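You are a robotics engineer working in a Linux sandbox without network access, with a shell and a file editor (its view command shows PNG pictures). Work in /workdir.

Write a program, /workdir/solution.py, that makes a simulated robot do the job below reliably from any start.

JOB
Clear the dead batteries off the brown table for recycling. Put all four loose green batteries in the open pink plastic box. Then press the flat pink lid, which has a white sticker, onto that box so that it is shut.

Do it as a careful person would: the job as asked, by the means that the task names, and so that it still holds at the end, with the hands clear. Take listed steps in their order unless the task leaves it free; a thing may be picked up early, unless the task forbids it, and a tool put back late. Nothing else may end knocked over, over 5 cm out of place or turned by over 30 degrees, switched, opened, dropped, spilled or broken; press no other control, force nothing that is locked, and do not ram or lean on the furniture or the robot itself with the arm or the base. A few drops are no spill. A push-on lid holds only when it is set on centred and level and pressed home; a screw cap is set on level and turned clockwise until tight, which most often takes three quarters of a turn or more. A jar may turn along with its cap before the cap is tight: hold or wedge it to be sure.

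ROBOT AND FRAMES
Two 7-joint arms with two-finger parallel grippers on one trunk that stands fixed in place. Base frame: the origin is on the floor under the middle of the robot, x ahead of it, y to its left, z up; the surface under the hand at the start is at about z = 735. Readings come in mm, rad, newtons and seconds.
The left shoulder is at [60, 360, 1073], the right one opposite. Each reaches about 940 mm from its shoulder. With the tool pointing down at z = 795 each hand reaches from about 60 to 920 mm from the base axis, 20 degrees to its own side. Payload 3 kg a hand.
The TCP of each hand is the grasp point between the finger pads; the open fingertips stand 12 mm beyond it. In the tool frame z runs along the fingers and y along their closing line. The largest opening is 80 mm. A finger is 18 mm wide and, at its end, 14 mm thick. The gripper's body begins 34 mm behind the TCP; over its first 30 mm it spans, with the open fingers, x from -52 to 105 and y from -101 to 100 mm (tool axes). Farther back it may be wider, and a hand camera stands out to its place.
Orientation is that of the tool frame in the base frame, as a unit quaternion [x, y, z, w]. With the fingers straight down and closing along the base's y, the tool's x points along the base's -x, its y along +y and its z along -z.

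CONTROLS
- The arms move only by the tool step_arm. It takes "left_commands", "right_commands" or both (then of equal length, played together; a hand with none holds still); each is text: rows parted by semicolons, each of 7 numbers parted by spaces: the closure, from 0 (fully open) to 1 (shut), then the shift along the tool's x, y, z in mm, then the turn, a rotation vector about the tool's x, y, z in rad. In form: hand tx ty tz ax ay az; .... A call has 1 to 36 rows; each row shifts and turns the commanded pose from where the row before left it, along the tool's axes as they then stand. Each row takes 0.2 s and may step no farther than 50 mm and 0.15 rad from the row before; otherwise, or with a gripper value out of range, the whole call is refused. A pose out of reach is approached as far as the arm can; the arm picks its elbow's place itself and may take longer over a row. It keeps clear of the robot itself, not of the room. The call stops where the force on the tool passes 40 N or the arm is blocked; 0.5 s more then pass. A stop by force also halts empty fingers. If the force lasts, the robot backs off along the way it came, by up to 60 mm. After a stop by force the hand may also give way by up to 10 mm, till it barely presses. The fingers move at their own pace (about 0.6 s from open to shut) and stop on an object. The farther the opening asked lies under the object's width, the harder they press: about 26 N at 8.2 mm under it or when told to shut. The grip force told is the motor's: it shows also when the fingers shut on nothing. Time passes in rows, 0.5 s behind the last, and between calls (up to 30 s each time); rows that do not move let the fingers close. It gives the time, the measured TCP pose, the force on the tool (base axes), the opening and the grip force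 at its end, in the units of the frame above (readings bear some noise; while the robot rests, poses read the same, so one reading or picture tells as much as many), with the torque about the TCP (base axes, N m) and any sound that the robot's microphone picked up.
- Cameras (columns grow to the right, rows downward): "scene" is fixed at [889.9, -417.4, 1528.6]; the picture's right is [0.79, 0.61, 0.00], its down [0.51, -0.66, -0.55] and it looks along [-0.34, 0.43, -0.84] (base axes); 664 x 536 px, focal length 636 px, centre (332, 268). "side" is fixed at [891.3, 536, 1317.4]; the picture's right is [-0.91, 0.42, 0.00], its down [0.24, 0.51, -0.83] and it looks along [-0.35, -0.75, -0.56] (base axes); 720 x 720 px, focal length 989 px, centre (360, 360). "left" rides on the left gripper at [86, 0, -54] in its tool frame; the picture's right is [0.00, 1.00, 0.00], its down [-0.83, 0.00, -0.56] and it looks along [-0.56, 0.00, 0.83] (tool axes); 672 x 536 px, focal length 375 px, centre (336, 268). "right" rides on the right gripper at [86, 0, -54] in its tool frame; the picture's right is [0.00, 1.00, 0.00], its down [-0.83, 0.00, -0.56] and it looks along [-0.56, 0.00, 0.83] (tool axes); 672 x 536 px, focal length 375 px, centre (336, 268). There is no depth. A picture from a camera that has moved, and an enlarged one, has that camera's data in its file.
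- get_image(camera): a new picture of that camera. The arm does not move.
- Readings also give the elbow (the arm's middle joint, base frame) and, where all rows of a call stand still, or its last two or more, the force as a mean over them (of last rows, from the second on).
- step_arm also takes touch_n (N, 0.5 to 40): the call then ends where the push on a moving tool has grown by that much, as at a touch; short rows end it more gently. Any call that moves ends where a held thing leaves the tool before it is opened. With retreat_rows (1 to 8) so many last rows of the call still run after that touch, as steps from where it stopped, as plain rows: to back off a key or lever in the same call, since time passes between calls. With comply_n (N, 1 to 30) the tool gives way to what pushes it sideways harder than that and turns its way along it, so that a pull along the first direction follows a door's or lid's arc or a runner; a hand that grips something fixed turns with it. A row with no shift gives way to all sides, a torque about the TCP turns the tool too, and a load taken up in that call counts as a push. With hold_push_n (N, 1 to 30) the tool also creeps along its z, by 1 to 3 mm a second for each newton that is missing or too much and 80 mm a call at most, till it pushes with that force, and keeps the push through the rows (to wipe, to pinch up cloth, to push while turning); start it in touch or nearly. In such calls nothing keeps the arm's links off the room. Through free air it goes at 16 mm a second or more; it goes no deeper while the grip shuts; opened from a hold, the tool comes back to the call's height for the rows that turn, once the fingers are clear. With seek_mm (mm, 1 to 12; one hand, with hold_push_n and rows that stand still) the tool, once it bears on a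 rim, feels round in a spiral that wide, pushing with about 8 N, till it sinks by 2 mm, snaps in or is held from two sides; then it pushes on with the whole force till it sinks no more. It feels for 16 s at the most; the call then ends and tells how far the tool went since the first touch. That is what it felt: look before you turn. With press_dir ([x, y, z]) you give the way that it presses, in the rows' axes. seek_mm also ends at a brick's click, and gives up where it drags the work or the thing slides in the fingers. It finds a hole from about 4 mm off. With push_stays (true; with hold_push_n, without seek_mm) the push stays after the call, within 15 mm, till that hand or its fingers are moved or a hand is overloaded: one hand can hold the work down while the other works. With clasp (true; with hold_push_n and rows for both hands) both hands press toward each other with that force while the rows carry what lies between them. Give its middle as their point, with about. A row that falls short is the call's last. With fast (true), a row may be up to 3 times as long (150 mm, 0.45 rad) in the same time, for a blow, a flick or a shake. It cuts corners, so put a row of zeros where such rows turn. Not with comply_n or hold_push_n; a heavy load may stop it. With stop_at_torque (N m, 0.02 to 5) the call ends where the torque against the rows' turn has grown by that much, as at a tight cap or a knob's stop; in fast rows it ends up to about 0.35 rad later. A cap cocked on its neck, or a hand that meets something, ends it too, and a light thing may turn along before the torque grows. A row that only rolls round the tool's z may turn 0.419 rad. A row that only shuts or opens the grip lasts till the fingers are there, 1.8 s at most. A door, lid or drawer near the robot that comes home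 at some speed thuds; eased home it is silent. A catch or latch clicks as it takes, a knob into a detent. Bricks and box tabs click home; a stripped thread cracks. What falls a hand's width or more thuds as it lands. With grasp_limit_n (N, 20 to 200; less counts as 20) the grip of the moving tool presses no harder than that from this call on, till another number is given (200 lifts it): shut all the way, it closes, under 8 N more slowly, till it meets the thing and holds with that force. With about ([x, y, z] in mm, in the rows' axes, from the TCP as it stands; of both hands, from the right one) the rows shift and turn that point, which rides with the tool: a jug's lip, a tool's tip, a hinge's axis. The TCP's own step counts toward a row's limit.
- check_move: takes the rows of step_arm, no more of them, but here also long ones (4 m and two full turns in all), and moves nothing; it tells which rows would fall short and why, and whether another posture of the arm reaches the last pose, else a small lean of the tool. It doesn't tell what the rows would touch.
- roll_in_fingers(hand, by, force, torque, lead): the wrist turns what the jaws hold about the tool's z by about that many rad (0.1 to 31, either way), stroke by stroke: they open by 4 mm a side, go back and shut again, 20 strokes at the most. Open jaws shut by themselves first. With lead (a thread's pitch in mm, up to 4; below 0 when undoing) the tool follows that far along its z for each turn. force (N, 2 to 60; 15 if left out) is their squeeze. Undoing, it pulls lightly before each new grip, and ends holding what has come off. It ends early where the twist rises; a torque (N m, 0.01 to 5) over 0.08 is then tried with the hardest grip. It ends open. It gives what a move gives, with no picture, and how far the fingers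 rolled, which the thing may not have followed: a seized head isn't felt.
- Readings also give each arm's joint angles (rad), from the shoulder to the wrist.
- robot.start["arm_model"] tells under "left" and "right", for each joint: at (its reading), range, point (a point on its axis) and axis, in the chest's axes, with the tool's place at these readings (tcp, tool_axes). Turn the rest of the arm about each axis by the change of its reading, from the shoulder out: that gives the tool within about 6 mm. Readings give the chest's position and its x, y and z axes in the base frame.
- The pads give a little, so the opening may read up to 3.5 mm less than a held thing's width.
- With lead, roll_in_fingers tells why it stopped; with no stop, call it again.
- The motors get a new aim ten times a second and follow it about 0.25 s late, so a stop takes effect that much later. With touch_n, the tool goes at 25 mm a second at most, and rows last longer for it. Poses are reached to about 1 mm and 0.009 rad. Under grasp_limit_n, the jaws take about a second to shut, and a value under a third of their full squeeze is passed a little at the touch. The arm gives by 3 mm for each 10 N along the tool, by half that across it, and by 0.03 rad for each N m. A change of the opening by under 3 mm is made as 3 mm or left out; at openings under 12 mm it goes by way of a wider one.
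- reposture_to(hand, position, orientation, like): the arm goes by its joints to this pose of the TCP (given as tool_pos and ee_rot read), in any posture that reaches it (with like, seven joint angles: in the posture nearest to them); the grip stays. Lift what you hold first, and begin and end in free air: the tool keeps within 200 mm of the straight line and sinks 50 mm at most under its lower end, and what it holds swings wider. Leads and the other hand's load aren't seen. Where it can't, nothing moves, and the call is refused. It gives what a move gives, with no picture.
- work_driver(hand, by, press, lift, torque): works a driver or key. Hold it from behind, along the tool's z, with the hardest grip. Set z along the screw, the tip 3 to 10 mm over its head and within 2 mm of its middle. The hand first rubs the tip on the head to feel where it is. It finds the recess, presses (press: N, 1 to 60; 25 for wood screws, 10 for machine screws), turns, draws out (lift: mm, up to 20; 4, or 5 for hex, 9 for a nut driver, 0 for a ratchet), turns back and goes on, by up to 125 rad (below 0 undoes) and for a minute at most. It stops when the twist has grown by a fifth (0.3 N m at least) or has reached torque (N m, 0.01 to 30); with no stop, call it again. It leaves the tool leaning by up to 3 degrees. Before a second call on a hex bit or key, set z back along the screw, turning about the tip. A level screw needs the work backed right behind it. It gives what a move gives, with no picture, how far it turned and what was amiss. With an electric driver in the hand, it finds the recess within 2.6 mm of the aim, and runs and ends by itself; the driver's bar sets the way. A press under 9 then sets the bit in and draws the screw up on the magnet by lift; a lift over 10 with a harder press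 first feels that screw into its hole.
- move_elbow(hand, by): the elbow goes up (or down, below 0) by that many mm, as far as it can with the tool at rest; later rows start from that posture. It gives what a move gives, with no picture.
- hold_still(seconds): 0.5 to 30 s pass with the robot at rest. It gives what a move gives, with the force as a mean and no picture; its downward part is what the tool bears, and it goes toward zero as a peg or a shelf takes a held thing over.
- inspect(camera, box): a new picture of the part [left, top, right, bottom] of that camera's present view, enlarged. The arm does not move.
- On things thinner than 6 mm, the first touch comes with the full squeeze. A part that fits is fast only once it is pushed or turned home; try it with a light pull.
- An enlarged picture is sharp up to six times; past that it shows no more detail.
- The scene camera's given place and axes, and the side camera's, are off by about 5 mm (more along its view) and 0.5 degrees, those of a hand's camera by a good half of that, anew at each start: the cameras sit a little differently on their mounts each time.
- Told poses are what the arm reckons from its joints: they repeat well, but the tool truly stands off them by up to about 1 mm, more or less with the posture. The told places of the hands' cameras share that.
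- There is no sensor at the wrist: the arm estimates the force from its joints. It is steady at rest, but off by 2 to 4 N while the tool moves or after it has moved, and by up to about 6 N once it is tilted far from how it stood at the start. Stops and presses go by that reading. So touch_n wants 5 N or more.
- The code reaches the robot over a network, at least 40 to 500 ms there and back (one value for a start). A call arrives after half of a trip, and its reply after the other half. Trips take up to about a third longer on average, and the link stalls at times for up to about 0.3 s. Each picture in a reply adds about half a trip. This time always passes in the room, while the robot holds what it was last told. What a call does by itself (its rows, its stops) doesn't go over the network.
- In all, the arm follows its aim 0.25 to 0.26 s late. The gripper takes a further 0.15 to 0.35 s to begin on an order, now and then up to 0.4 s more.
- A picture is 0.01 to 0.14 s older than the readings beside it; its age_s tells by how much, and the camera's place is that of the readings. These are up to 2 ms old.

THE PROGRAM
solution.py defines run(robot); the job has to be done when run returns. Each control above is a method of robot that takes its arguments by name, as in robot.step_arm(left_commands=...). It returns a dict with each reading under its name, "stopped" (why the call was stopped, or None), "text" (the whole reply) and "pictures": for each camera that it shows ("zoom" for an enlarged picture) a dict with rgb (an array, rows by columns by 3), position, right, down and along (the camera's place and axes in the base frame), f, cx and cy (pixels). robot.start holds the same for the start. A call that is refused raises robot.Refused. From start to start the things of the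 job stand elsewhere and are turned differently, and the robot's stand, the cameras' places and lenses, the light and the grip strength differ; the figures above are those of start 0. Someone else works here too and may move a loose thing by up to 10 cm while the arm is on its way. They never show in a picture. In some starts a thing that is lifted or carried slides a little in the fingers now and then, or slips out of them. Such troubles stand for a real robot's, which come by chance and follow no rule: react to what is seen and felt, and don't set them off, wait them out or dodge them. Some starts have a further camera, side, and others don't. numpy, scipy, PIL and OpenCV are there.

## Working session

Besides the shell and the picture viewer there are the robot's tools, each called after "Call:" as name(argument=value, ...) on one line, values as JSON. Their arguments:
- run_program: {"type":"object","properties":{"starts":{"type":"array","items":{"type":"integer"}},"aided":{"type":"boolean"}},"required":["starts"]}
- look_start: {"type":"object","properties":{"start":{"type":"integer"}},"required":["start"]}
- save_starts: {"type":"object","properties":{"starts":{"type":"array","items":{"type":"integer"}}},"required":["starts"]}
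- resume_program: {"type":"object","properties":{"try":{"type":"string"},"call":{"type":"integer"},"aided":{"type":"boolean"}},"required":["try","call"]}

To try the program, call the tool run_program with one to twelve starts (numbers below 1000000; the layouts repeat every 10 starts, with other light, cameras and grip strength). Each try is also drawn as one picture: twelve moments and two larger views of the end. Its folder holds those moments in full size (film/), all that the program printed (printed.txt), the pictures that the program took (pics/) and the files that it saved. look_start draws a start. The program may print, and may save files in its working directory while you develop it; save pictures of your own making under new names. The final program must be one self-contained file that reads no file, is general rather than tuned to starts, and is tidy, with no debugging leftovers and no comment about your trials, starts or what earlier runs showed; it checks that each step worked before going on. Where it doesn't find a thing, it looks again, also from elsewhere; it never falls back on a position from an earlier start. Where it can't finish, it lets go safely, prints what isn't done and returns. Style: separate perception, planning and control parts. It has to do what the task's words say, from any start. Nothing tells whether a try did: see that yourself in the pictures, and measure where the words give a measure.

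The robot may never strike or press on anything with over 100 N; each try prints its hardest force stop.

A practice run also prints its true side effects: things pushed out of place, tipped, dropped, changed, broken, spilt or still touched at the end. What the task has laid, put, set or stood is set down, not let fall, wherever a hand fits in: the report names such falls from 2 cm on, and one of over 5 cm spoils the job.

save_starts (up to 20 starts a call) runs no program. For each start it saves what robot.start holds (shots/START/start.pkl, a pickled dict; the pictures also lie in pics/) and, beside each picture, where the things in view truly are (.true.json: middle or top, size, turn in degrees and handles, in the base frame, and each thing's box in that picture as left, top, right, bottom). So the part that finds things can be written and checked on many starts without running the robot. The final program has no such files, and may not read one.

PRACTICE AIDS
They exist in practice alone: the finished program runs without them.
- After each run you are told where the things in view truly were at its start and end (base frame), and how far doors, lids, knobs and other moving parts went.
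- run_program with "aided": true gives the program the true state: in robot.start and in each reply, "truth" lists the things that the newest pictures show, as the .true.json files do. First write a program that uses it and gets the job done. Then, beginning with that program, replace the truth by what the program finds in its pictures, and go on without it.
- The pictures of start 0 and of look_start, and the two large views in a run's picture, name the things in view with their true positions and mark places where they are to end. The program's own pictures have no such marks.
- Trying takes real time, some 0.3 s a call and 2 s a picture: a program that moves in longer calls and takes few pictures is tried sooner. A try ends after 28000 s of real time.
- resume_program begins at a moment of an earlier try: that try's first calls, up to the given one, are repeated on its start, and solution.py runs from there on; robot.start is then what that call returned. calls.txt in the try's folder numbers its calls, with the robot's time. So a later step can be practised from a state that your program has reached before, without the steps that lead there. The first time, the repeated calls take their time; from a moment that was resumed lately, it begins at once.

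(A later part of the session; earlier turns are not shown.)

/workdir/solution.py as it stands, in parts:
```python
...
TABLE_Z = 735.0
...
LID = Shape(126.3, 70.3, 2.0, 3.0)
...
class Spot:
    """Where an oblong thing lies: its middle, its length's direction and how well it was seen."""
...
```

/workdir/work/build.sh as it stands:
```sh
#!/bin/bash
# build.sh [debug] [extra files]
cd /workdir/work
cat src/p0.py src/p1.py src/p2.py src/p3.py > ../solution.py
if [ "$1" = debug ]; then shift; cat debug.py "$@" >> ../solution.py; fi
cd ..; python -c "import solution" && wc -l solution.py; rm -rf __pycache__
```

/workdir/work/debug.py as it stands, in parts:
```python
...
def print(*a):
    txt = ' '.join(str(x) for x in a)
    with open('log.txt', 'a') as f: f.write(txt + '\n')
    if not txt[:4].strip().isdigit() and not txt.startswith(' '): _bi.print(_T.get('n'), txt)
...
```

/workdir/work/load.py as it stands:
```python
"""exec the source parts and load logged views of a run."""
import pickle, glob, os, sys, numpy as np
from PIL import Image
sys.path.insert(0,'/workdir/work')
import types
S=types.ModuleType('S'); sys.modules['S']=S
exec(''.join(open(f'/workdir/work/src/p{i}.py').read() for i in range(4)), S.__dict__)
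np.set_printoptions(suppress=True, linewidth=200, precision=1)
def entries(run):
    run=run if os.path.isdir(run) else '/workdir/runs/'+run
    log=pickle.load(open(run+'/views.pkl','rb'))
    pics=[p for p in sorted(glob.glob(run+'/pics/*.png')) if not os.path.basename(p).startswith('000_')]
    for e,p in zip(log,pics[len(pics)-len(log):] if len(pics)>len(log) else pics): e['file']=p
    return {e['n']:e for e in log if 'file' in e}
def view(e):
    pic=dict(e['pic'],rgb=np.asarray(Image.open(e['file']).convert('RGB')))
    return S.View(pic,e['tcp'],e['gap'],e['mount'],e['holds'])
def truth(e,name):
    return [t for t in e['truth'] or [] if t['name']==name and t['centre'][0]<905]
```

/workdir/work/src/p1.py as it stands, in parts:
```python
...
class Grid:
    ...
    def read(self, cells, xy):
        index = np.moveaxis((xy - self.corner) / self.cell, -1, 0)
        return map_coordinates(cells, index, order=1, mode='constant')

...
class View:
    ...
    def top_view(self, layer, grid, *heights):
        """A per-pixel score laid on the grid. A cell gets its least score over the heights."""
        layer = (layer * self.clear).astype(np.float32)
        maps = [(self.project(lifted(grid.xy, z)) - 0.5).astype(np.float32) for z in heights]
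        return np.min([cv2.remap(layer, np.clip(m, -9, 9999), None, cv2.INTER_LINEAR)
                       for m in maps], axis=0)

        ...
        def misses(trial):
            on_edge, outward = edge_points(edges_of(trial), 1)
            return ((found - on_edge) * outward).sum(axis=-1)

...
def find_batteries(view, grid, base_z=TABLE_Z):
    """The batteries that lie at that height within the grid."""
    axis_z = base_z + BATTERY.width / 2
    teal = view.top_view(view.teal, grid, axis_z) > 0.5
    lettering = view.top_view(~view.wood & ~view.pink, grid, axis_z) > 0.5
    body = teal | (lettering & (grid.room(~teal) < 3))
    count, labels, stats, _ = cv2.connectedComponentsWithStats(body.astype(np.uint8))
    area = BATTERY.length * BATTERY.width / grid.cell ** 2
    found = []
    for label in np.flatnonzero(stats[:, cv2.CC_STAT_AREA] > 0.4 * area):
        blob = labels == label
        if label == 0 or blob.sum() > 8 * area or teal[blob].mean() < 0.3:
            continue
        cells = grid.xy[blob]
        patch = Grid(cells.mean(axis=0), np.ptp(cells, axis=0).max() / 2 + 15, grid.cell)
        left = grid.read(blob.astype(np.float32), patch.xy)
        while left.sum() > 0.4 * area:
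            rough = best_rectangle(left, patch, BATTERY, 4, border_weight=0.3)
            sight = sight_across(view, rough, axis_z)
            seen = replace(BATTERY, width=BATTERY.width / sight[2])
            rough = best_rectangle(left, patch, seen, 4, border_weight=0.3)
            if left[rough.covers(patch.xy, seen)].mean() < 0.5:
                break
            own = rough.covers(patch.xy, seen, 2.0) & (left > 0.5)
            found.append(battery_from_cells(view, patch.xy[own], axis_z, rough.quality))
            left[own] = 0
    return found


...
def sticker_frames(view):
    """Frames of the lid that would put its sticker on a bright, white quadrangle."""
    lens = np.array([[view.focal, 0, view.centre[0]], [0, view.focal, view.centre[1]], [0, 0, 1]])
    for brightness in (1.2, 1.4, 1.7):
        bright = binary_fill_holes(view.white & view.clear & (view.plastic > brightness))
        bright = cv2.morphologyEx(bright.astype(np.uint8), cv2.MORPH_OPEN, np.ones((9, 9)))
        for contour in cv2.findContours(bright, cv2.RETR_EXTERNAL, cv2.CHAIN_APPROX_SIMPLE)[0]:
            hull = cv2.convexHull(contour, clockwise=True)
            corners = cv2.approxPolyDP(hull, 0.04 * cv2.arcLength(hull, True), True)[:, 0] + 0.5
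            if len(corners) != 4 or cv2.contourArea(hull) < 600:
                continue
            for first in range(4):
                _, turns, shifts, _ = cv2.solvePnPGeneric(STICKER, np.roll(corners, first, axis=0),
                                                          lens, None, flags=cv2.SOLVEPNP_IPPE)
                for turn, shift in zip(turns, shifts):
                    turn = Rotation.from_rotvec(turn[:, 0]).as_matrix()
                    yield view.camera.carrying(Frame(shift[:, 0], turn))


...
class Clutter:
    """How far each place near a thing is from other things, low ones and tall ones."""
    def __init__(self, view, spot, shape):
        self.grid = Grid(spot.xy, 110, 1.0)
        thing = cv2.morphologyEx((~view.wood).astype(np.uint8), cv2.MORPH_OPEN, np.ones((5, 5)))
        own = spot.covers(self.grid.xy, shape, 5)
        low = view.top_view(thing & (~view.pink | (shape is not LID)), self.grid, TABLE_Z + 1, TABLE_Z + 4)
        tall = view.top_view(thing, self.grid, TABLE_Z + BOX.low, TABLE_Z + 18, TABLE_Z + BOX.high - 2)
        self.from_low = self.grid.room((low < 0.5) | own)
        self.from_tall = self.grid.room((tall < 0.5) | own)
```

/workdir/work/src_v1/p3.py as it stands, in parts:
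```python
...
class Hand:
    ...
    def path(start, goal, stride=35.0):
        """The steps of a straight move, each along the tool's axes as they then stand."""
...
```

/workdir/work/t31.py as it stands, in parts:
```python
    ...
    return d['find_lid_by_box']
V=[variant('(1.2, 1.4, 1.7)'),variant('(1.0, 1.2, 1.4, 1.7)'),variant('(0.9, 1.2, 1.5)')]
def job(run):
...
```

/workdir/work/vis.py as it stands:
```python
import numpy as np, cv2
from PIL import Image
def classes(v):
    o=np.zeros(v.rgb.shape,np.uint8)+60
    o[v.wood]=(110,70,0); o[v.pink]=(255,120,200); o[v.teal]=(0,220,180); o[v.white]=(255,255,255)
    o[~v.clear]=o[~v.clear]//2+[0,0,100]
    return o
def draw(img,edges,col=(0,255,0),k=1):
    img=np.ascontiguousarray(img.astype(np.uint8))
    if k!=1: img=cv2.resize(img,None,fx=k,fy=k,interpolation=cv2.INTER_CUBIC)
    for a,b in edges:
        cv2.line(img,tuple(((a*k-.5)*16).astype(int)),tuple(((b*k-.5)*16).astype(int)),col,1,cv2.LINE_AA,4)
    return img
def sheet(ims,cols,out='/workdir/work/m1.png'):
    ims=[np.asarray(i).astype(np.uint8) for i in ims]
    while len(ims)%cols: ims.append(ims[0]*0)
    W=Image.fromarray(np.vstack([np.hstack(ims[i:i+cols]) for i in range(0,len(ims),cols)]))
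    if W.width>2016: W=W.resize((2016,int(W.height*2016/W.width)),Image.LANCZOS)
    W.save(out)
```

```bash
cd /workdir/work && grep -n -B1 "find_lid_by_box" ../runs/018_start34/log.txt | sed -n 1,14p | cut -c1-220; grep -n -B1 "find_lid_by_box" ../runs/019_start34/log.txt | cut -c1-220; python - <<'E'
from load import *
import vis
E=entries('018_start34'); F=entries('019_start34')
print(len(E),len(glob.glob('/workdir/runs/018_start34/pics/*.png')),len(F),len(glob.glob('/workdir/runs/019_start34/pics/*.png')))
vis.sheet([view(E[n]).rgb for n in (56,58,133,340,342)]+[view(F[25]).rgb],3)
E
```

```text
55- 31 LOOK right
56:       find_lid_by_box (array([754. ,  36.9, 730.8]), array([179.9,   0.5,  -1.4])) TRUE [([750.0, 33.0, 737.0], 0.0, 1), ([666.0, -88.0, 751.0], -22.0, 0)]
--
99- 56 LOOK right
100:       find_lid_by_box None TRUE [([566.0, -43.0, 754.0], -15.0, 16), ([666.0, -88.0, 751.0], -22.0, 0)]
--
102- 58 LOOK right
103:       find_lid_by_box (array([566.4, -40.7, 753.4]), array([164.4,  16.3,   3.1])) TRUE [([566.0, -43.0, 754.0], -15.0, 16), ([666.0, -88.0, 751.0], -22.0, 0)]
--
111- 64 LOOK right
112:       find_lid_by_box None TRUE [([577.0, -10.0, 754.0], -15.0, 15), ([669.0, -72.0, 751.0], -30.0, 0)]
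--
114- 66 LOOK right
115:       find_lid_by_box (array([577.3,  -8.3, 754.4]), array([164. ,  15.5,   5.2])) TRUE [([577.0, -10.0, 754.0], -15.0, 15), ([669.0, -72.0, 751.0], -30.0, 0)]
46- 25 LOOK right
47:       find_lid_by_box None TRUE [([566.0, -43.0, 754.0], -15.0, 16), ([666.0, -88.0, 751.0], -22.0, 0)]
--
49- 27 LOOK right
50:       find_lid_by_box (array([567.3, -41.4, 754.1]), array([165.1,  16.5,   3.5])) TRUE [([566.0, -43.0, 754.0], -15.0, 16), ([666.0, -88.0, 751.0], -22.0, 0)]
--
59- 34 LOOK right
60:       find_lid_by_box None TRUE [([544.0, -34.0, 737.0], -21.0, 1), ([666.0, -88.0, 751.0], -22.0, 0)]
--
62- 36 LOOK right
63:       find_lid_by_box (array([543.4, -29.3, 732.9]), array([158.9,   0.8,  -0.5])) TRUE [([544.0, -34.0, 737.0], -21.0, 1), ([666.0, -88.0, 751.0], -22.0, 0)]
--
110- 63 LOOK right
111:       find_lid_by_box (array([ 642.9, -145.9,  752.2]), array([159.2,   0.7, -26.1])) TRUE [([642.0, -148.0, 753.0], -21.0, 26), ([666.0, -88.0, 751.0], -22.0, 0)]
--
121- 71 LOOK right
122:       find_lid_by_box (array([ 639.5, -155.5,  729.6]), array([159.8,   4.2,  -3.2])) TRUE [([639.0, -154.0, 737.0], -22.0, 1), ([666.0, -88.0, 751.0], -22.0, 0)]
--
155- 89 LOOK right
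156:       find_lid_by_box (array([ 629.5, -184.7,  733.3]), array([158.4,   0.7,   0.1])) TRUE [([629.0, -185.0, 737.0], -22.0, 1), ([666.0, -88.0, 751.0], -22.0, 0)]
--
197-112 LOOK right
198:       find_lid_by_box (array([585.1, -76.9, 762.4]), array([140.3,  30.8,  -3.5])) TRUE [([583.0, -79.0, 761.0], -39.0, 21), ([666.0, -88.0, 751.0], -22.0, 0)]
--
207-119 LOOK right
208:       find_lid_by_box None TRUE [([540.0, -51.0, 737.0], -34.0, 1), ([666.0, -88.0, 751.0], -22.0, 0)]
--
210-121 LOOK right
211:       find_lid_by_box (array([540. , -48.7, 735.7]), array([146.3,   1.7,  -0.9])) TRUE [([540.0, -51.0, 737.0], -34.0, 1), ([666.0, -88.0, 751.0], -22.0, 0)]
--
252-144 LOOK right
253:       find_lid_by_box (array([706.1, -47.9, 774.7]), array([-141.1,  -22.4,    9.8])) TRUE [([714.0, -48.0, 761.0], 40.0, 20), ([666.0, -89.0, 751.0], -22.0, 0)]
--
262-151 LOOK right
263:       find_lid_by_box (array([743.2, -12.3, 750.5]), array([-137.1,  -12.3,    5.4])) TRUE [([744.0, -14.0, 753.0], 43.0, 13), ([666.0, -89.0, 751.0], -22.0, 0)]
--
274-160 LOOK right
275:       find_lid_by_box (array([746.3,  -5.9, 734. ]), array([-136.6,   -0.5,    0.2])) TRUE [([745.0, -8.0, 737.0], 44.0, 1), ([666.0, -88.0, 751.0], -22.0, 0)]
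--
316-183 LOOK right
317:       find_lid_by_box (array([ 761.5, -126.6,  753.1]), array([158. , -17.8,  -0.3])) TRUE [([760.0, -128.0, 755.0], -22.0, 18), ([666.0, -88.0, 751.0], -22.0, 0)]
--
326-190 LOOK right
327:       find_lid_by_box (array([ 778.2, -134.7,  736.6]), array([158.2,   1.2,   0. ])) TRUE [([780.0, -138.0, 737.0], -22.0, 1), ([666.0, -88.0, 751.0], -22.0, 0)]
--
371-217 LOOK right
372:       find_lid_by_box (array([664.7, -87.1, 766.7]), array([158.2,   1.4,  -0.3])) TRUE [([665.0, -90.0, 768.0], -22.0, 0), ([666.0, -88.0, 751.0], -22.0, 0)]
345 346 65 66
```

View /workdir/work/m1.png

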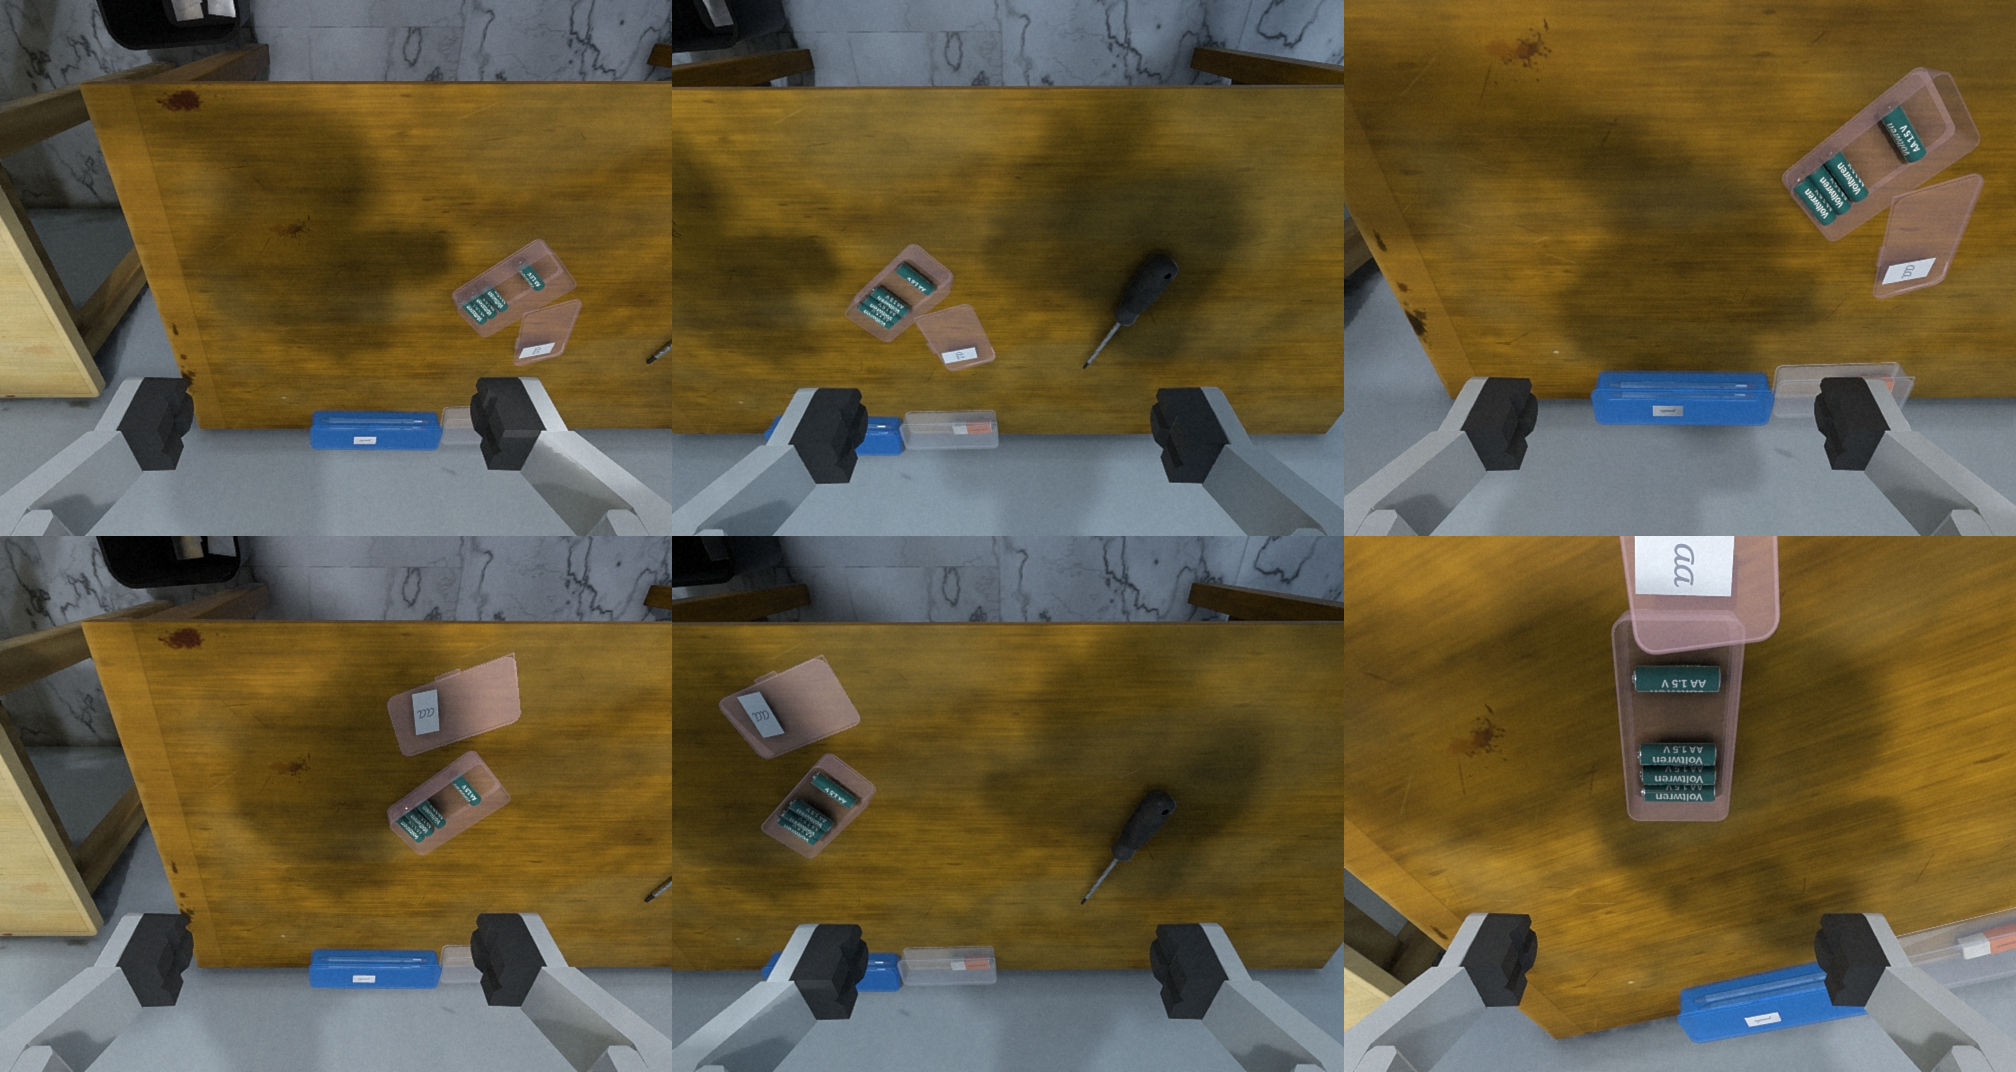

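```bash
cd /workdir/work && python - <<'E'
import re
p='src/p1.py'; s=open(p).read()
s=s.replace("(1.2, 1.4, 1.7)","(1.0, 1.2, 1.4, 1.7)")
s=s.replace("count, labels, stats, _ = cv2.connectedComponentsWithStats","_, labels, stats, _ = cv2.connectedComponentsWithStats")
s=re.sub(r'\btrial\b','values',s)
s=s.replace("""        params = least_squares(lambda values: np.r_[misses(values)[strong], (values - start) / spread],
""","""        params = least_squares(lambda values: np.r_[misses(values)[strong], (values - start) / spread],
""")
s=s.replace("""        low = view.top_view(thing & (~view.pink | (shape is not LID)), self.grid, TABLE_Z + 1, TABLE_Z + 4)
""","""        other = thing & ~view.pink if shape is LID else thing
        low = view.top_view(other, self.grid, TABLE_Z + 1, TABLE_Z + 4)
""")
open(p,'w').write(s)
E
grep -n "other = thing" -A2 src/p1.py; tail -c 200 src/p2.py | cat -A | tail -3; ./build.sh; cd ..; awk 'length>105{print FILENAME": "FNR": "length}' solution.py; grep -n -B3 -A2 "^# Planning\|^# Control\|^# Perception" solution.py; tail -5 solution.py; python - <<'E'
import sys; sys.path.insert(0,'/workdir/work')
from load import *
E=entries('026_start146'); v=view(E[84])
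c=S.Clutter(v,S.Spot(np.array([617.,-88.]),0.),S.LID); print(c.from_low.max())
c=S.Clutter(v,S.Spot(np.array([617.,-88.]),0.),S.BATTERY); print(c.from_low.max())
E
```

```text
419:        other = thing & ~view.pink if shape is LID else thing
420-        low = view.top_view(other, self.grid, TABLE_Z + 1, TABLE_Z + 4)
421-        tall = view.top_view(thing, self.grid, TABLE_Z + BOX.low, TABLE_Z + 18, TABLE_Z + BOX.high - 2)
e fingers bear on the lid, or in the box, so that it trails them."""$
    limit = shape.half - [35, 22]$
    return spot.at(np.clip(spot.axes @ shift / np.linalg.norm(shift) * limit[0], -limit, limit))$
1483 solution.py
128-
129-
130-# ======================================================================================
131:# Perception
132-# ======================================================================================
133-
--
553-
554-
555-# ======================================================================================
556:# Planning
557-# ======================================================================================
558-
--
889-
890-
891-# ======================================================================================
892:# Control
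893-# ======================================================================================
894-
        self.report()


def run(robot):
    Job(robot).run()
104.2876
35.5
```

Call:
run_program(starts=[1000,1001,1002,1003,1004,1005,1006,1007,1008,1009])

```text
start 1000: the program ran to its end; ended at 181 s after 105 calls; force stops 0; side effects: none; picture: runs/027_start1000/film.png
truly, at the start (base frame, mm): battery middle [646.0, -209.0, 742.0], turned -70.0 degrees; plastic box middle [756.0, -105.0, 751.0], turned 170.0 degrees; battery middle [641.0, 76.0, 742.0], turned -20.0 degrees; battery middle [783.0, -198.0, 742.0], turned -45.0 degrees; battery middle [595.0, -20.0, 742.0], turned -90.0 degrees; cross screwdriver middle [800.0, 260.0, 750.0], turned -20.0 degrees; box lid middle [778.0, 100.0, 737.0], turned -90.0 degrees
truly, at the end (base frame, mm): battery middle [807.0, -113.0, 746.0], turned -10.0 degrees; plastic box middle [757.0, -104.0, 751.0], turned 170.0 degrees; battery middle [764.0, -104.0, 746.0], turned -10.0 degrees; battery middle [732.0, -99.0, 746.0], turned -10.0 degrees; battery middle [789.0, -110.0, 746.0], turned -10.0 degrees
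Done.

start 1001: the program ran to its end; ended at 209 s after 109 calls; force stops 0; side effects: none; picture: runs/027_start1001/film.png
truly, at the start (base frame, mm): battery middle [546.0, -159.0, 742.0], turned -70.0 degrees; plastic box middle [787.0, -185.0, 751.0], turned -165.0 degrees; battery middle [541.0, 126.0, 742.0], turned -20.0 degrees; battery middle [683.0, -148.0, 742.0], turned -45.0 degrees; battery middle [495.0, 30.0, 742.0], turned -90.0 degrees; cross screwdriver middle [700.0, 310.0, 750.0], turned -20.0 degrees; box lid middle [678.0, 150.0, 737.0], turned -90.0 degrees
truly, at the end (base frame, mm): battery middle [739.0, -197.0, 746.0], turned 15.0 degrees; plastic box middle [788.0, -185.0, 751.0], turned -165.0 degrees; battery middle [812.0, -178.0, 746.0], turned 15.0 degrees; battery middle [769.0, -188.0, 746.0], turned -165.0 degrees; battery middle [755.0, -195.0, 746.0], turned -165.0 degrees; cross screwdriver middle [700.0, 310.0, 750.0], turned -20.0 degrees
Done.

start 1002: the program ran to its end; ended at 150 s after 93 calls; force stops 0; side effects: none; picture: runs/027_start1002/film.png
truly, at the start (base frame, mm): battery middle [546.0, -159.0, 742.0], turned -70.0 degrees; plastic box middle [580.0, -23.0, 751.0], turned -94.0 degrees; battery middle [541.0, 126.0, 742.0], turned -20.0 degrees; battery middle [683.0, -148.0, 742.0], turned -45.0 degrees; battery middle [495.0, 30.0, 742.0], turned -90.0 degrees; cross screwdriver middle [700.0, 310.0, 750.0], turned -20.0 degrees; box lid middle [678.0, 150.0, 737.0], turned -90.0 degrees
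truly, at the end (base frame, mm): battery middle [577.0, -73.0, 746.0], turned 86.0 degrees; plastic box middle [581.0, -23.0, 751.0], turned -94.0 degrees; battery middle [582.0, 3.0, 746.0], turned -94.0 degrees; battery middle [580.0, -40.0, 746.0], turned -94.0 degrees; battery middle [579.0, -60.0, 746.0], turned 86.0 degrees; cross screwdriver middle [700.0, 310.0, 750.0], turned -20.0 degrees
Done.

start 1003: the program ran to its end; ended at 189 s after 106 calls; force stops 0; side effects: none; picture: runs/027_start1003/film.png
truly, at the start (base frame, mm): battery middle [596.0, -209.0, 742.0], turned -70.0 degrees; plastic box middle [828.0, 118.0, 751.0], turned 87.0 degrees; battery middle [591.0, 76.0, 742.0], turned -20.0 degrees; battery middle [733.0, -198.0, 742.0], turned -45.0 degrees; battery middle [545.0, -20.0, 742.0], turned -90.0 degrees; cross screwdriver middle [750.0, 260.0, 750.0], turned -20.0 degrees; box lid middle [728.0, 100.0, 737.0], turned -90.0 degrees
truly, at the end (base frame, mm): battery middle [831.0, 99.0, 746.0], turned 87.0 degrees; plastic box middle [829.0, 118.0, 751.0], turned 87.0 degrees; battery middle [829.0, 67.0, 746.0], turned 87.0 degrees; battery middle [832.0, 142.0, 746.0], turned -94.0 degrees; battery middle [829.0, 84.0, 746.0], turned 87.0 degrees; cross screwdriver middle [750.0, 260.0, 750.0], turned -20.0 degrees
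Done.

start 1004: the program ran to its end; ended at 155 s after 93 calls; force stops 0; side effects: none; picture: runs/027_start1004/film.png
truly, at the start (base frame, mm): battery middle [596.0, -159.0, 742.0], turned -70.0 degrees; plastic box middle [608.0, -73.0, 751.0], turned -23.0 degrees; battery middle [591.0, 126.0, 742.0], turned -20.0 degrees; battery middle [733.0, -148.0, 742.0], turned -45.0 degrees; battery middle [545.0, 30.0, 742.0], turned -90.0 degrees; cross screwdriver middle [750.0, 310.0, 750.0], turned -20.0 degrees; box lid middle [728.0, 150.0, 737.0], turned -90.0 degrees
truly, at the end (base frame, mm): battery middle [657.0, -94.0, 746.0], turned -23.0 degrees; plastic box middle [610.0, -74.0, 751.0], turned -23.0 degrees; battery middle [587.0, -64.0, 746.0], turned -23.0 degrees; battery middle [617.0, -76.0, 746.0], turned -23.0 degrees; battery middle [644.0, -89.0, 746.0], turned -22.0 degrees; cross screwdriver middle [750.0, 310.0, 750.0], turned -20.0 degrees
Done.

start 1005: the program ran to its end; ended at 231 s after 114 calls; force stops 0; side effects: none; picture: runs/027_start1005/film.png
truly, at the start (base frame, mm): battery middle [596.0, -109.0, 742.0], turned -70.0 degrees; plastic box middle [662.0, 33.0, 751.0], turned 123.0 degrees; battery middle [591.0, 176.0, 742.0], turned -20.0 degrees; battery middle [733.0, -98.0, 742.0], turned -45.0 degrees; battery middle [545.0, 80.0, 742.0], turned -90.0 degrees; box lid middle [728.0, 200.0, 737.0], turned -90.0 degrees; cross screwdriver middle [750.0, 360.0, 750.0], turned -20.0 degrees
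truly, at the end (base frame, mm): battery middle [668.0, 27.0, 746.0], turned -57.0 degrees; plastic box middle [663.0, 33.0, 751.0], turned 123.0 degrees; battery middle [683.0, 2.0, 746.0], turned -58.0 degrees; battery middle [649.0, 54.0, 746.0], turned -58.0 degrees; battery middle [691.0, -9.0, 746.0], turned 122.0 degrees; cross screwdriver middle [750.0, 360.0, 750.0], turned -20.0 degrees
Looking again, because something slipped out of the left hand.
Done.

start 1006: the program ran to its end; ended at 204 s after 121 calls; force stops 0; side effects: none; picture: runs/027_start1006/film.png
truly, at the start (base frame, mm): battery middle [597.0, -159.0, 742.0], turned -70.0 degrees; plastic box middle [618.0, -88.0, 751.0], turned 0.0 degrees; battery middle [591.0, 127.0, 742.0], turned -20.0 degrees; battery middle [733.0, -148.0, 742.0], turned -45.0 degrees; battery middle [545.0, 30.0, 742.0], turned -90.0 degrees; box lid middle [728.0, 150.0, 737.0], turned -90.0 degrees; cross screwdriver middle [750.0, 310.0, 750.0], turned -20.0 degrees
truly, at the end (base frame, mm): battery middle [570.0, -84.0, 746.0], turned -180.0 degrees; plastic box middle [618.0, -84.0, 751.0], turned 0.0 degrees; battery middle [645.0, -87.0, 746.0], turned 0.0 degrees; battery middle [613.0, -86.0, 746.0], turned 0.0 degrees; battery middle [585.0, -86.0, 746.0], turned 0.0 degrees; cross screwdriver middle [750.0, 310.0, 750.0], turned -20.0 degrees; box lid middle [618.0, -86.0, 768.0], turned 0.0 degrees
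Looking again, because something slipped out of the left hand.
Done.

start 1007: the program ran to its end; ended at 154 s after 92 calls; force stops 0; side effects: none; picture: runs/027_start1007/film.png
truly, at the start (base frame, mm): battery middle [546.0, -109.0, 742.0], turned -70.0 degrees; plastic box middle [632.0, 22.0, 751.0], turned -144.0 degrees; battery middle [541.0, 176.0, 742.0], turned -20.0 degrees; battery middle [683.0, -98.0, 742.0], turned -45.0 degrees; battery middle [495.0, 80.0, 742.0], turned -90.0 degrees; box lid middle [678.0, 200.0, 737.0], turned -90.0 degrees; cross screwdriver middle [700.0, 360.0, 750.0], turned -20.0 degrees; box lid middle [936.0, -56.0, 768.0], turned -91.0 degrees
truly, at the end (base frame, mm): battery middle [615.0, 9.0, 746.0], turned 37.0 degrees; plastic box middle [631.0, 21.0, 751.0], turned -144.0 degrees; battery middle [591.0, -9.0, 746.0], turned -144.0 degrees; battery middle [653.0, 36.0, 746.0], turned 37.0 degrees; battery middle [602.0, 0.0, 746.0], turned -143.0 degrees; cross screwdriver middle [700.0, 360.0, 750.0], turned -20.0 degrees
Done.

start 1008: the program ran to its end; ended at 183 s after 102 calls; force stops 0; side effects: none; picture: runs/027_start1008/film.png
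truly, at the start (base frame, mm): battery middle [546.0, -159.0, 742.0], turned -70.0 degrees; plastic box middle [780.0, -6.0, 751.0], turned 65.0 degrees; battery middle [541.0, 126.0, 742.0], turned -20.0 degrees; battery middle [683.0, -148.0, 742.0], turned -45.0 degrees; battery middle [495.0, 30.0, 742.0], turned -90.0 degrees; cross screwdriver middle [700.0, 310.0, 750.0], turned -20.0 degrees; box lid middle [678.0, 150.0, 737.0], turned -90.0 degrees
truly, at the end (base frame, mm): battery middle [747.0, -14.0, 746.0], turned 66.0 degrees; plastic box middle [756.0, 6.0, 751.0], turned 65.0 degrees; battery middle [735.0, -40.0, 746.0], turned -115.0 degrees; battery middle [768.0, 30.0, 746.0], turned -115.0 degrees; battery middle [741.0, -27.0, 746.0], turned -114.0 degrees; cross screwdriver middle [700.0, 310.0, 750.0], turned -20.0 degrees
Done.

start 1009: the program ran to its end; ended at 150 s after 93 calls; force stops 0; side effects: none; picture: runs/027_start1009/film.png
truly, at the start (base frame, mm): battery middle [596.0, -159.0, 742.0], turned -70.0 degrees; plastic box middle [724.0, 17.0, 751.0], turned -126.0 degrees; battery middle [591.0, 126.0, 742.0], turned -20.0 degrees; battery middle [733.0, -148.0, 742.0], turned -45.0 degrees; battery middle [545.0, 30.0, 742.0], turned -90.0 degrees; box lid middle [728.0, 150.0, 737.0], turned -90.0 degrees; cross screwdriver middle [750.0, 310.0, 750.0], turned -20.0 degrees
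truly, at the end (base frame, mm): battery middle [696.0, -23.0, 746.0], turned 54.0 degrees; plastic box middle [726.0, 18.0, 751.0], turned -126.0 degrees; battery middle [741.0, 39.0, 746.0], turned -126.0 degrees; battery middle [722.0, 12.0, 746.0], turned -128.0 degrees; battery middle [705.0, -12.0, 746.0], turned 54.0 degrees; cross screwdriver middle [750.0, 310.0, 750.0], turned -20.0 degrees
Done.
```

View /workdir/runs/027_start1006/film.png

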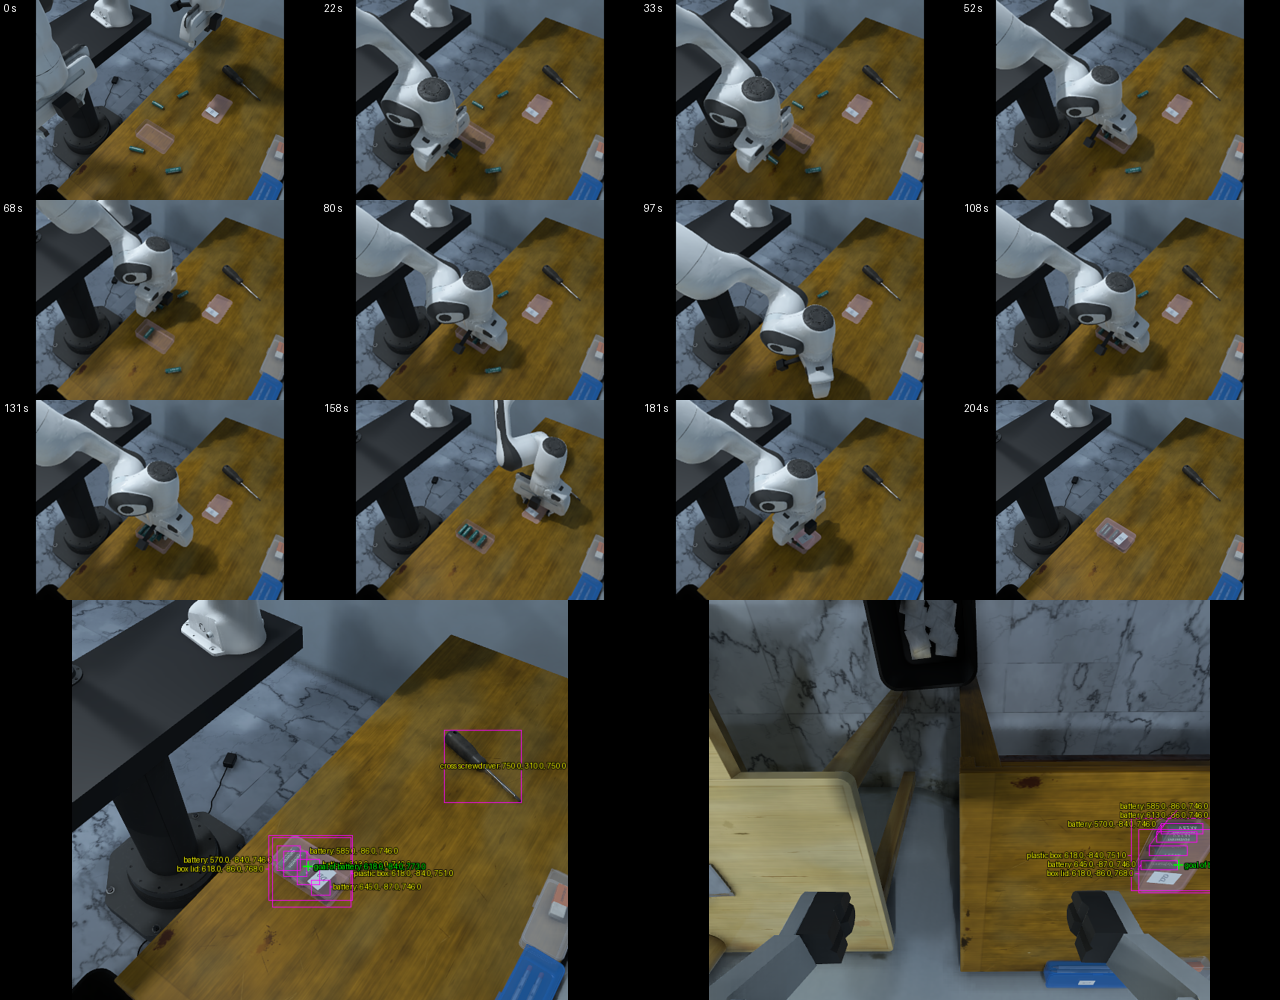

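```bash
cd /workdir && ls runs/027_start1006 runs/027_start1006/film; for s in 1005 1006 1008; do echo == $s; cut -c1-150 runs/027_start$s/calls.txt | tail -42 | head -3; done; grep -c . runs/027_start1008/calls.txt; grep -n "hold_push\|hold" runs/027_start10*/calls.txt | cut -c1-200
```

```text
runs/027_start1006:
calls.txt
film
film.png
pics
printed.txt
solution.py

runs/027_start1006/film:
00_0s.png
01_22s.png
02_33s.png
03_52s.png
04_68s.png
05_80s.png
06_97s.png
07_108s.png
08_131s.png
09_158s.png
10_181s.png
11_204s.png
== 1005
73 145.5 s step_arm
74 149.7 s step_arm
75 150.1 s get_image
== 1006
80 135.3 s step_arm
81 136.2 s step_arm
82 137.5 s step_arm
== 1008
61 115.1 s step_arm
62 116.7 s step_arm
63 118.2 s step_arm
102
```

```bash
cd /workdir/work && cat > ends.py <<'E'
import sys,glob,os
from PIL import Image, ImageDraw
runs=sorted(glob.glob('/workdir/runs/%s_*'%sys.argv[1]))
W,H=448,357; cols=4; rows=-(-len(runs)//cols)
S=Image.new('RGB',(W*cols,H*rows))
for k,r in enumerate(runs):
    p=sorted(glob.glob(r+'/pics/*.png'))[-1]
    im=Image.open(p).convert('RGB').crop((136,50,536,400)).resize((W,H))
    ImageDraw.Draw(im).text((4,4),os.path.basename(r)+' '+os.path.basename(p),fill='white')
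    S.paste(im,(k%cols*W,k//cols*H))
S.save('/workdir/work/ends.png')
E
python ends.py 027; cat > seq.py <<'E'
import sys,glob,os
from PIL import Image, ImageDraw
ps=[p for p in sorted(glob.glob('/workdir/runs/%s/pics/*.png'%sys.argv[1])) if not os.path.basename(p).startswith('000')]
a=int(sys.argv[2]) if len(sys.argv)>2 else 0
ps=ps[a:][:24]
W,H=320,255; cols=6; rows=-(-len(ps)//cols)
S=Image.new('RGB',(W*cols,H*rows))
for k,p in enumerate(ps):
    im=Image.open(p).convert('RGB').resize((W,H))
    ImageDraw.Draw(im).text((4,4),os.path.basename(p),fill='white')
    S.paste(im,(k%cols*W,k//cols*H))
S.save('/workdir/work/'+(sys.argv[3] if len(sys.argv)>3 else 'seq.png'))
E
python seq.py 027_start1008 0; rm -f seq.pyc; mv seq.py film_seq.py
```

```text
(no output)
```

View /workdir/work/ends.png

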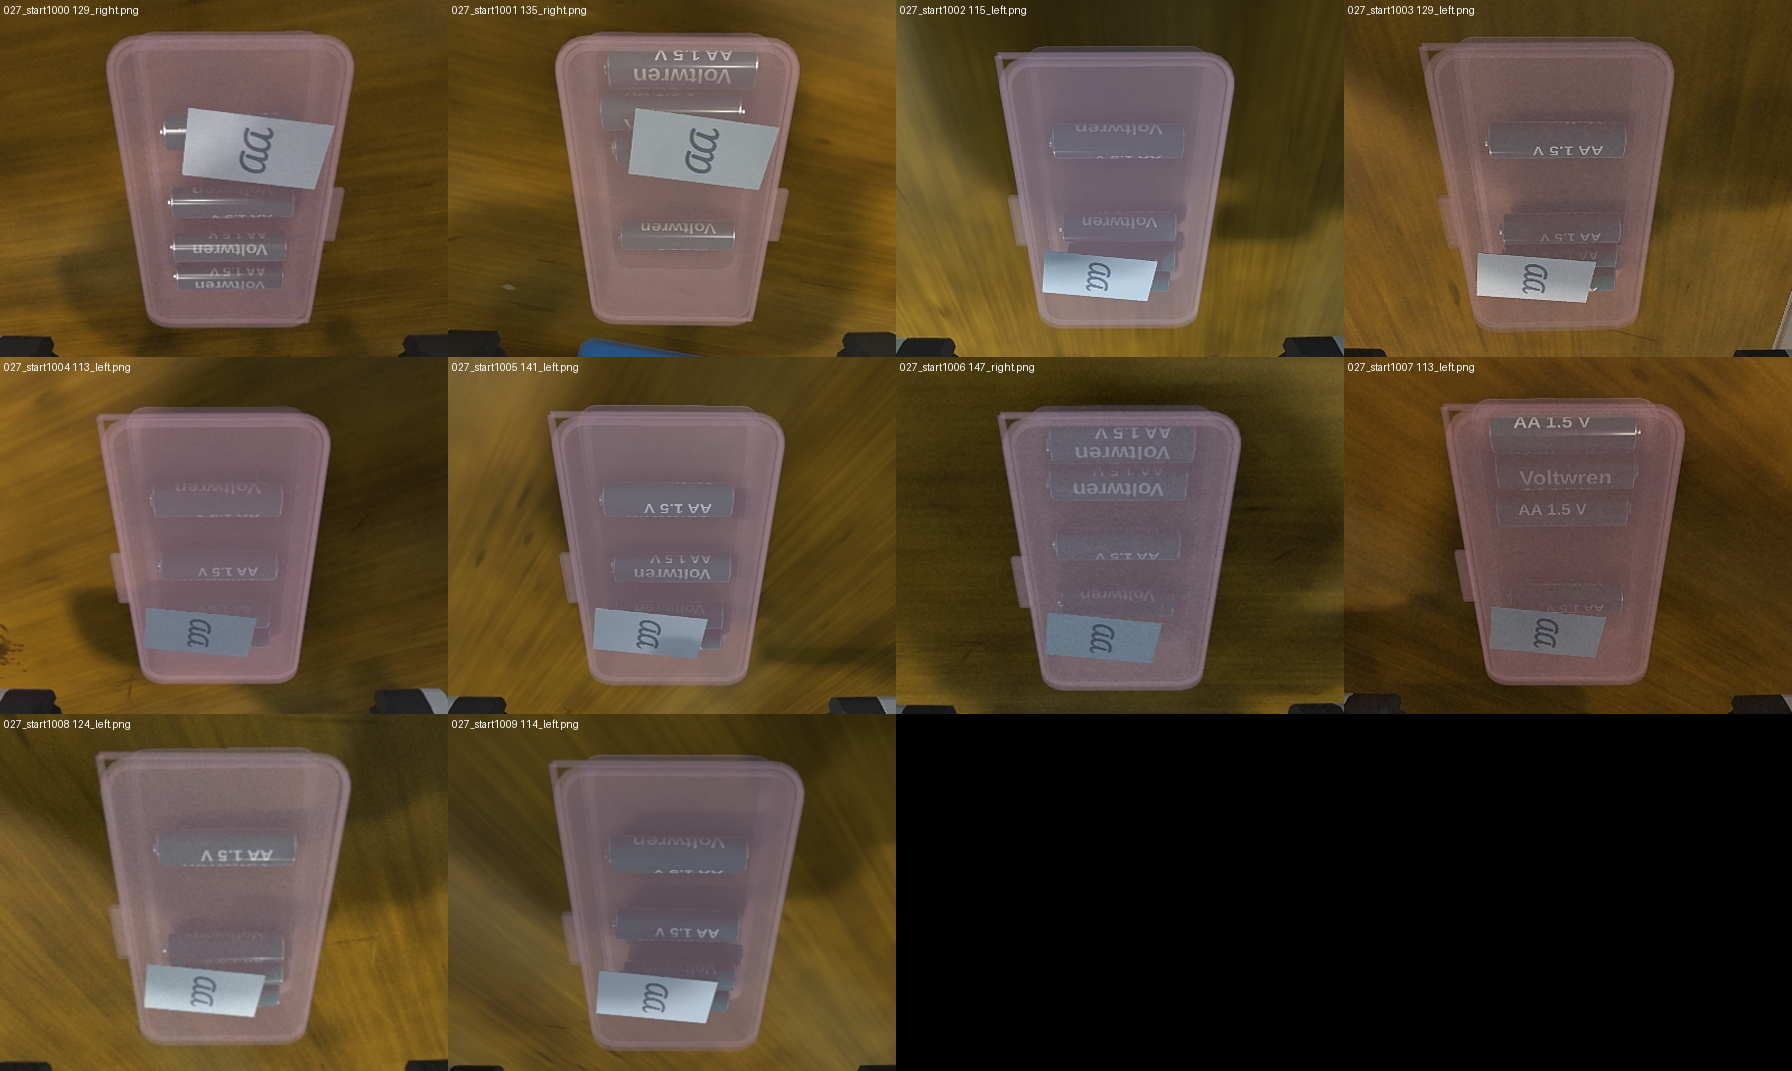

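View /workdir/work/seq.png

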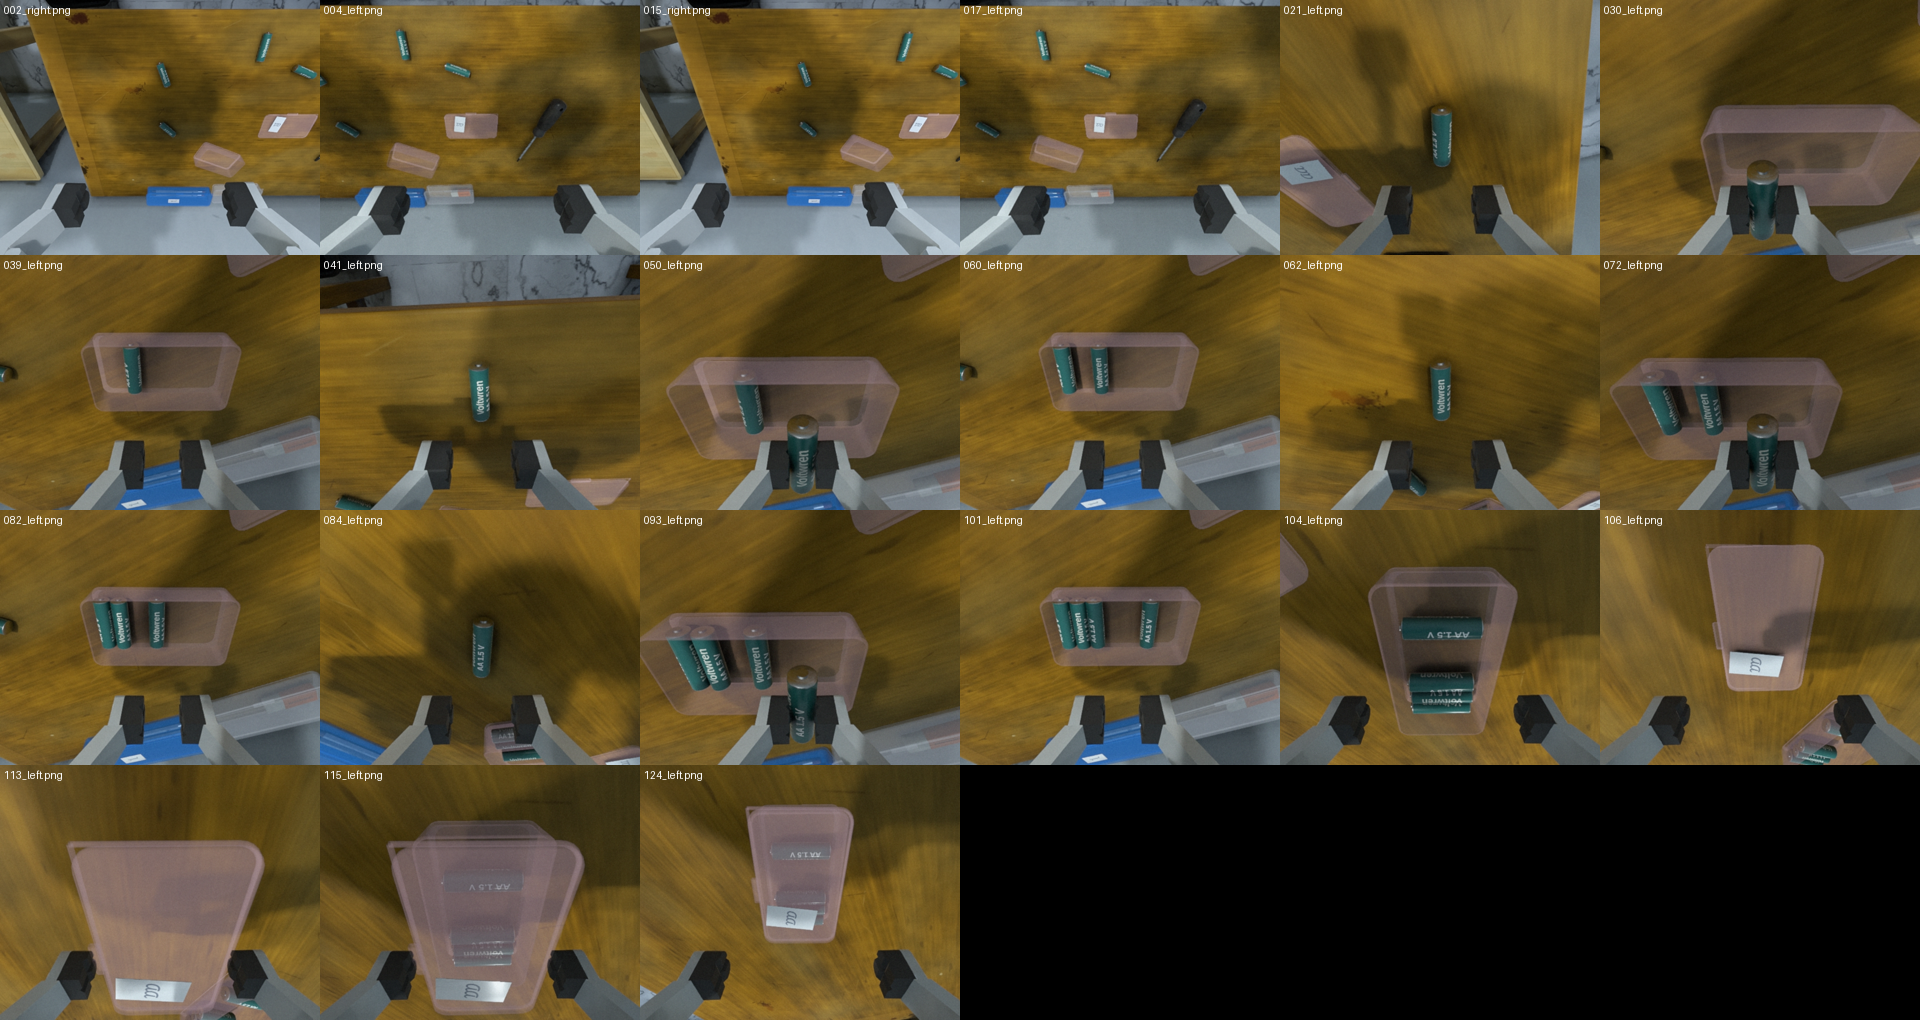

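```bash
cd /workdir/work && python film_seq.py 027_start1005 14 a.png; python film_seq.py 027_start1006 14 b.png; python -c "
from PIL import Image
a,b=Image.open('a.png'),Image.open('b.png')
S=Image.new('RGB',(a.width,a.height+b.height+20)); S.paste(a,(0,0)); S.paste(b,(0,a.height+20)); S.save('seq.png')"
```

```text
(no output)
```

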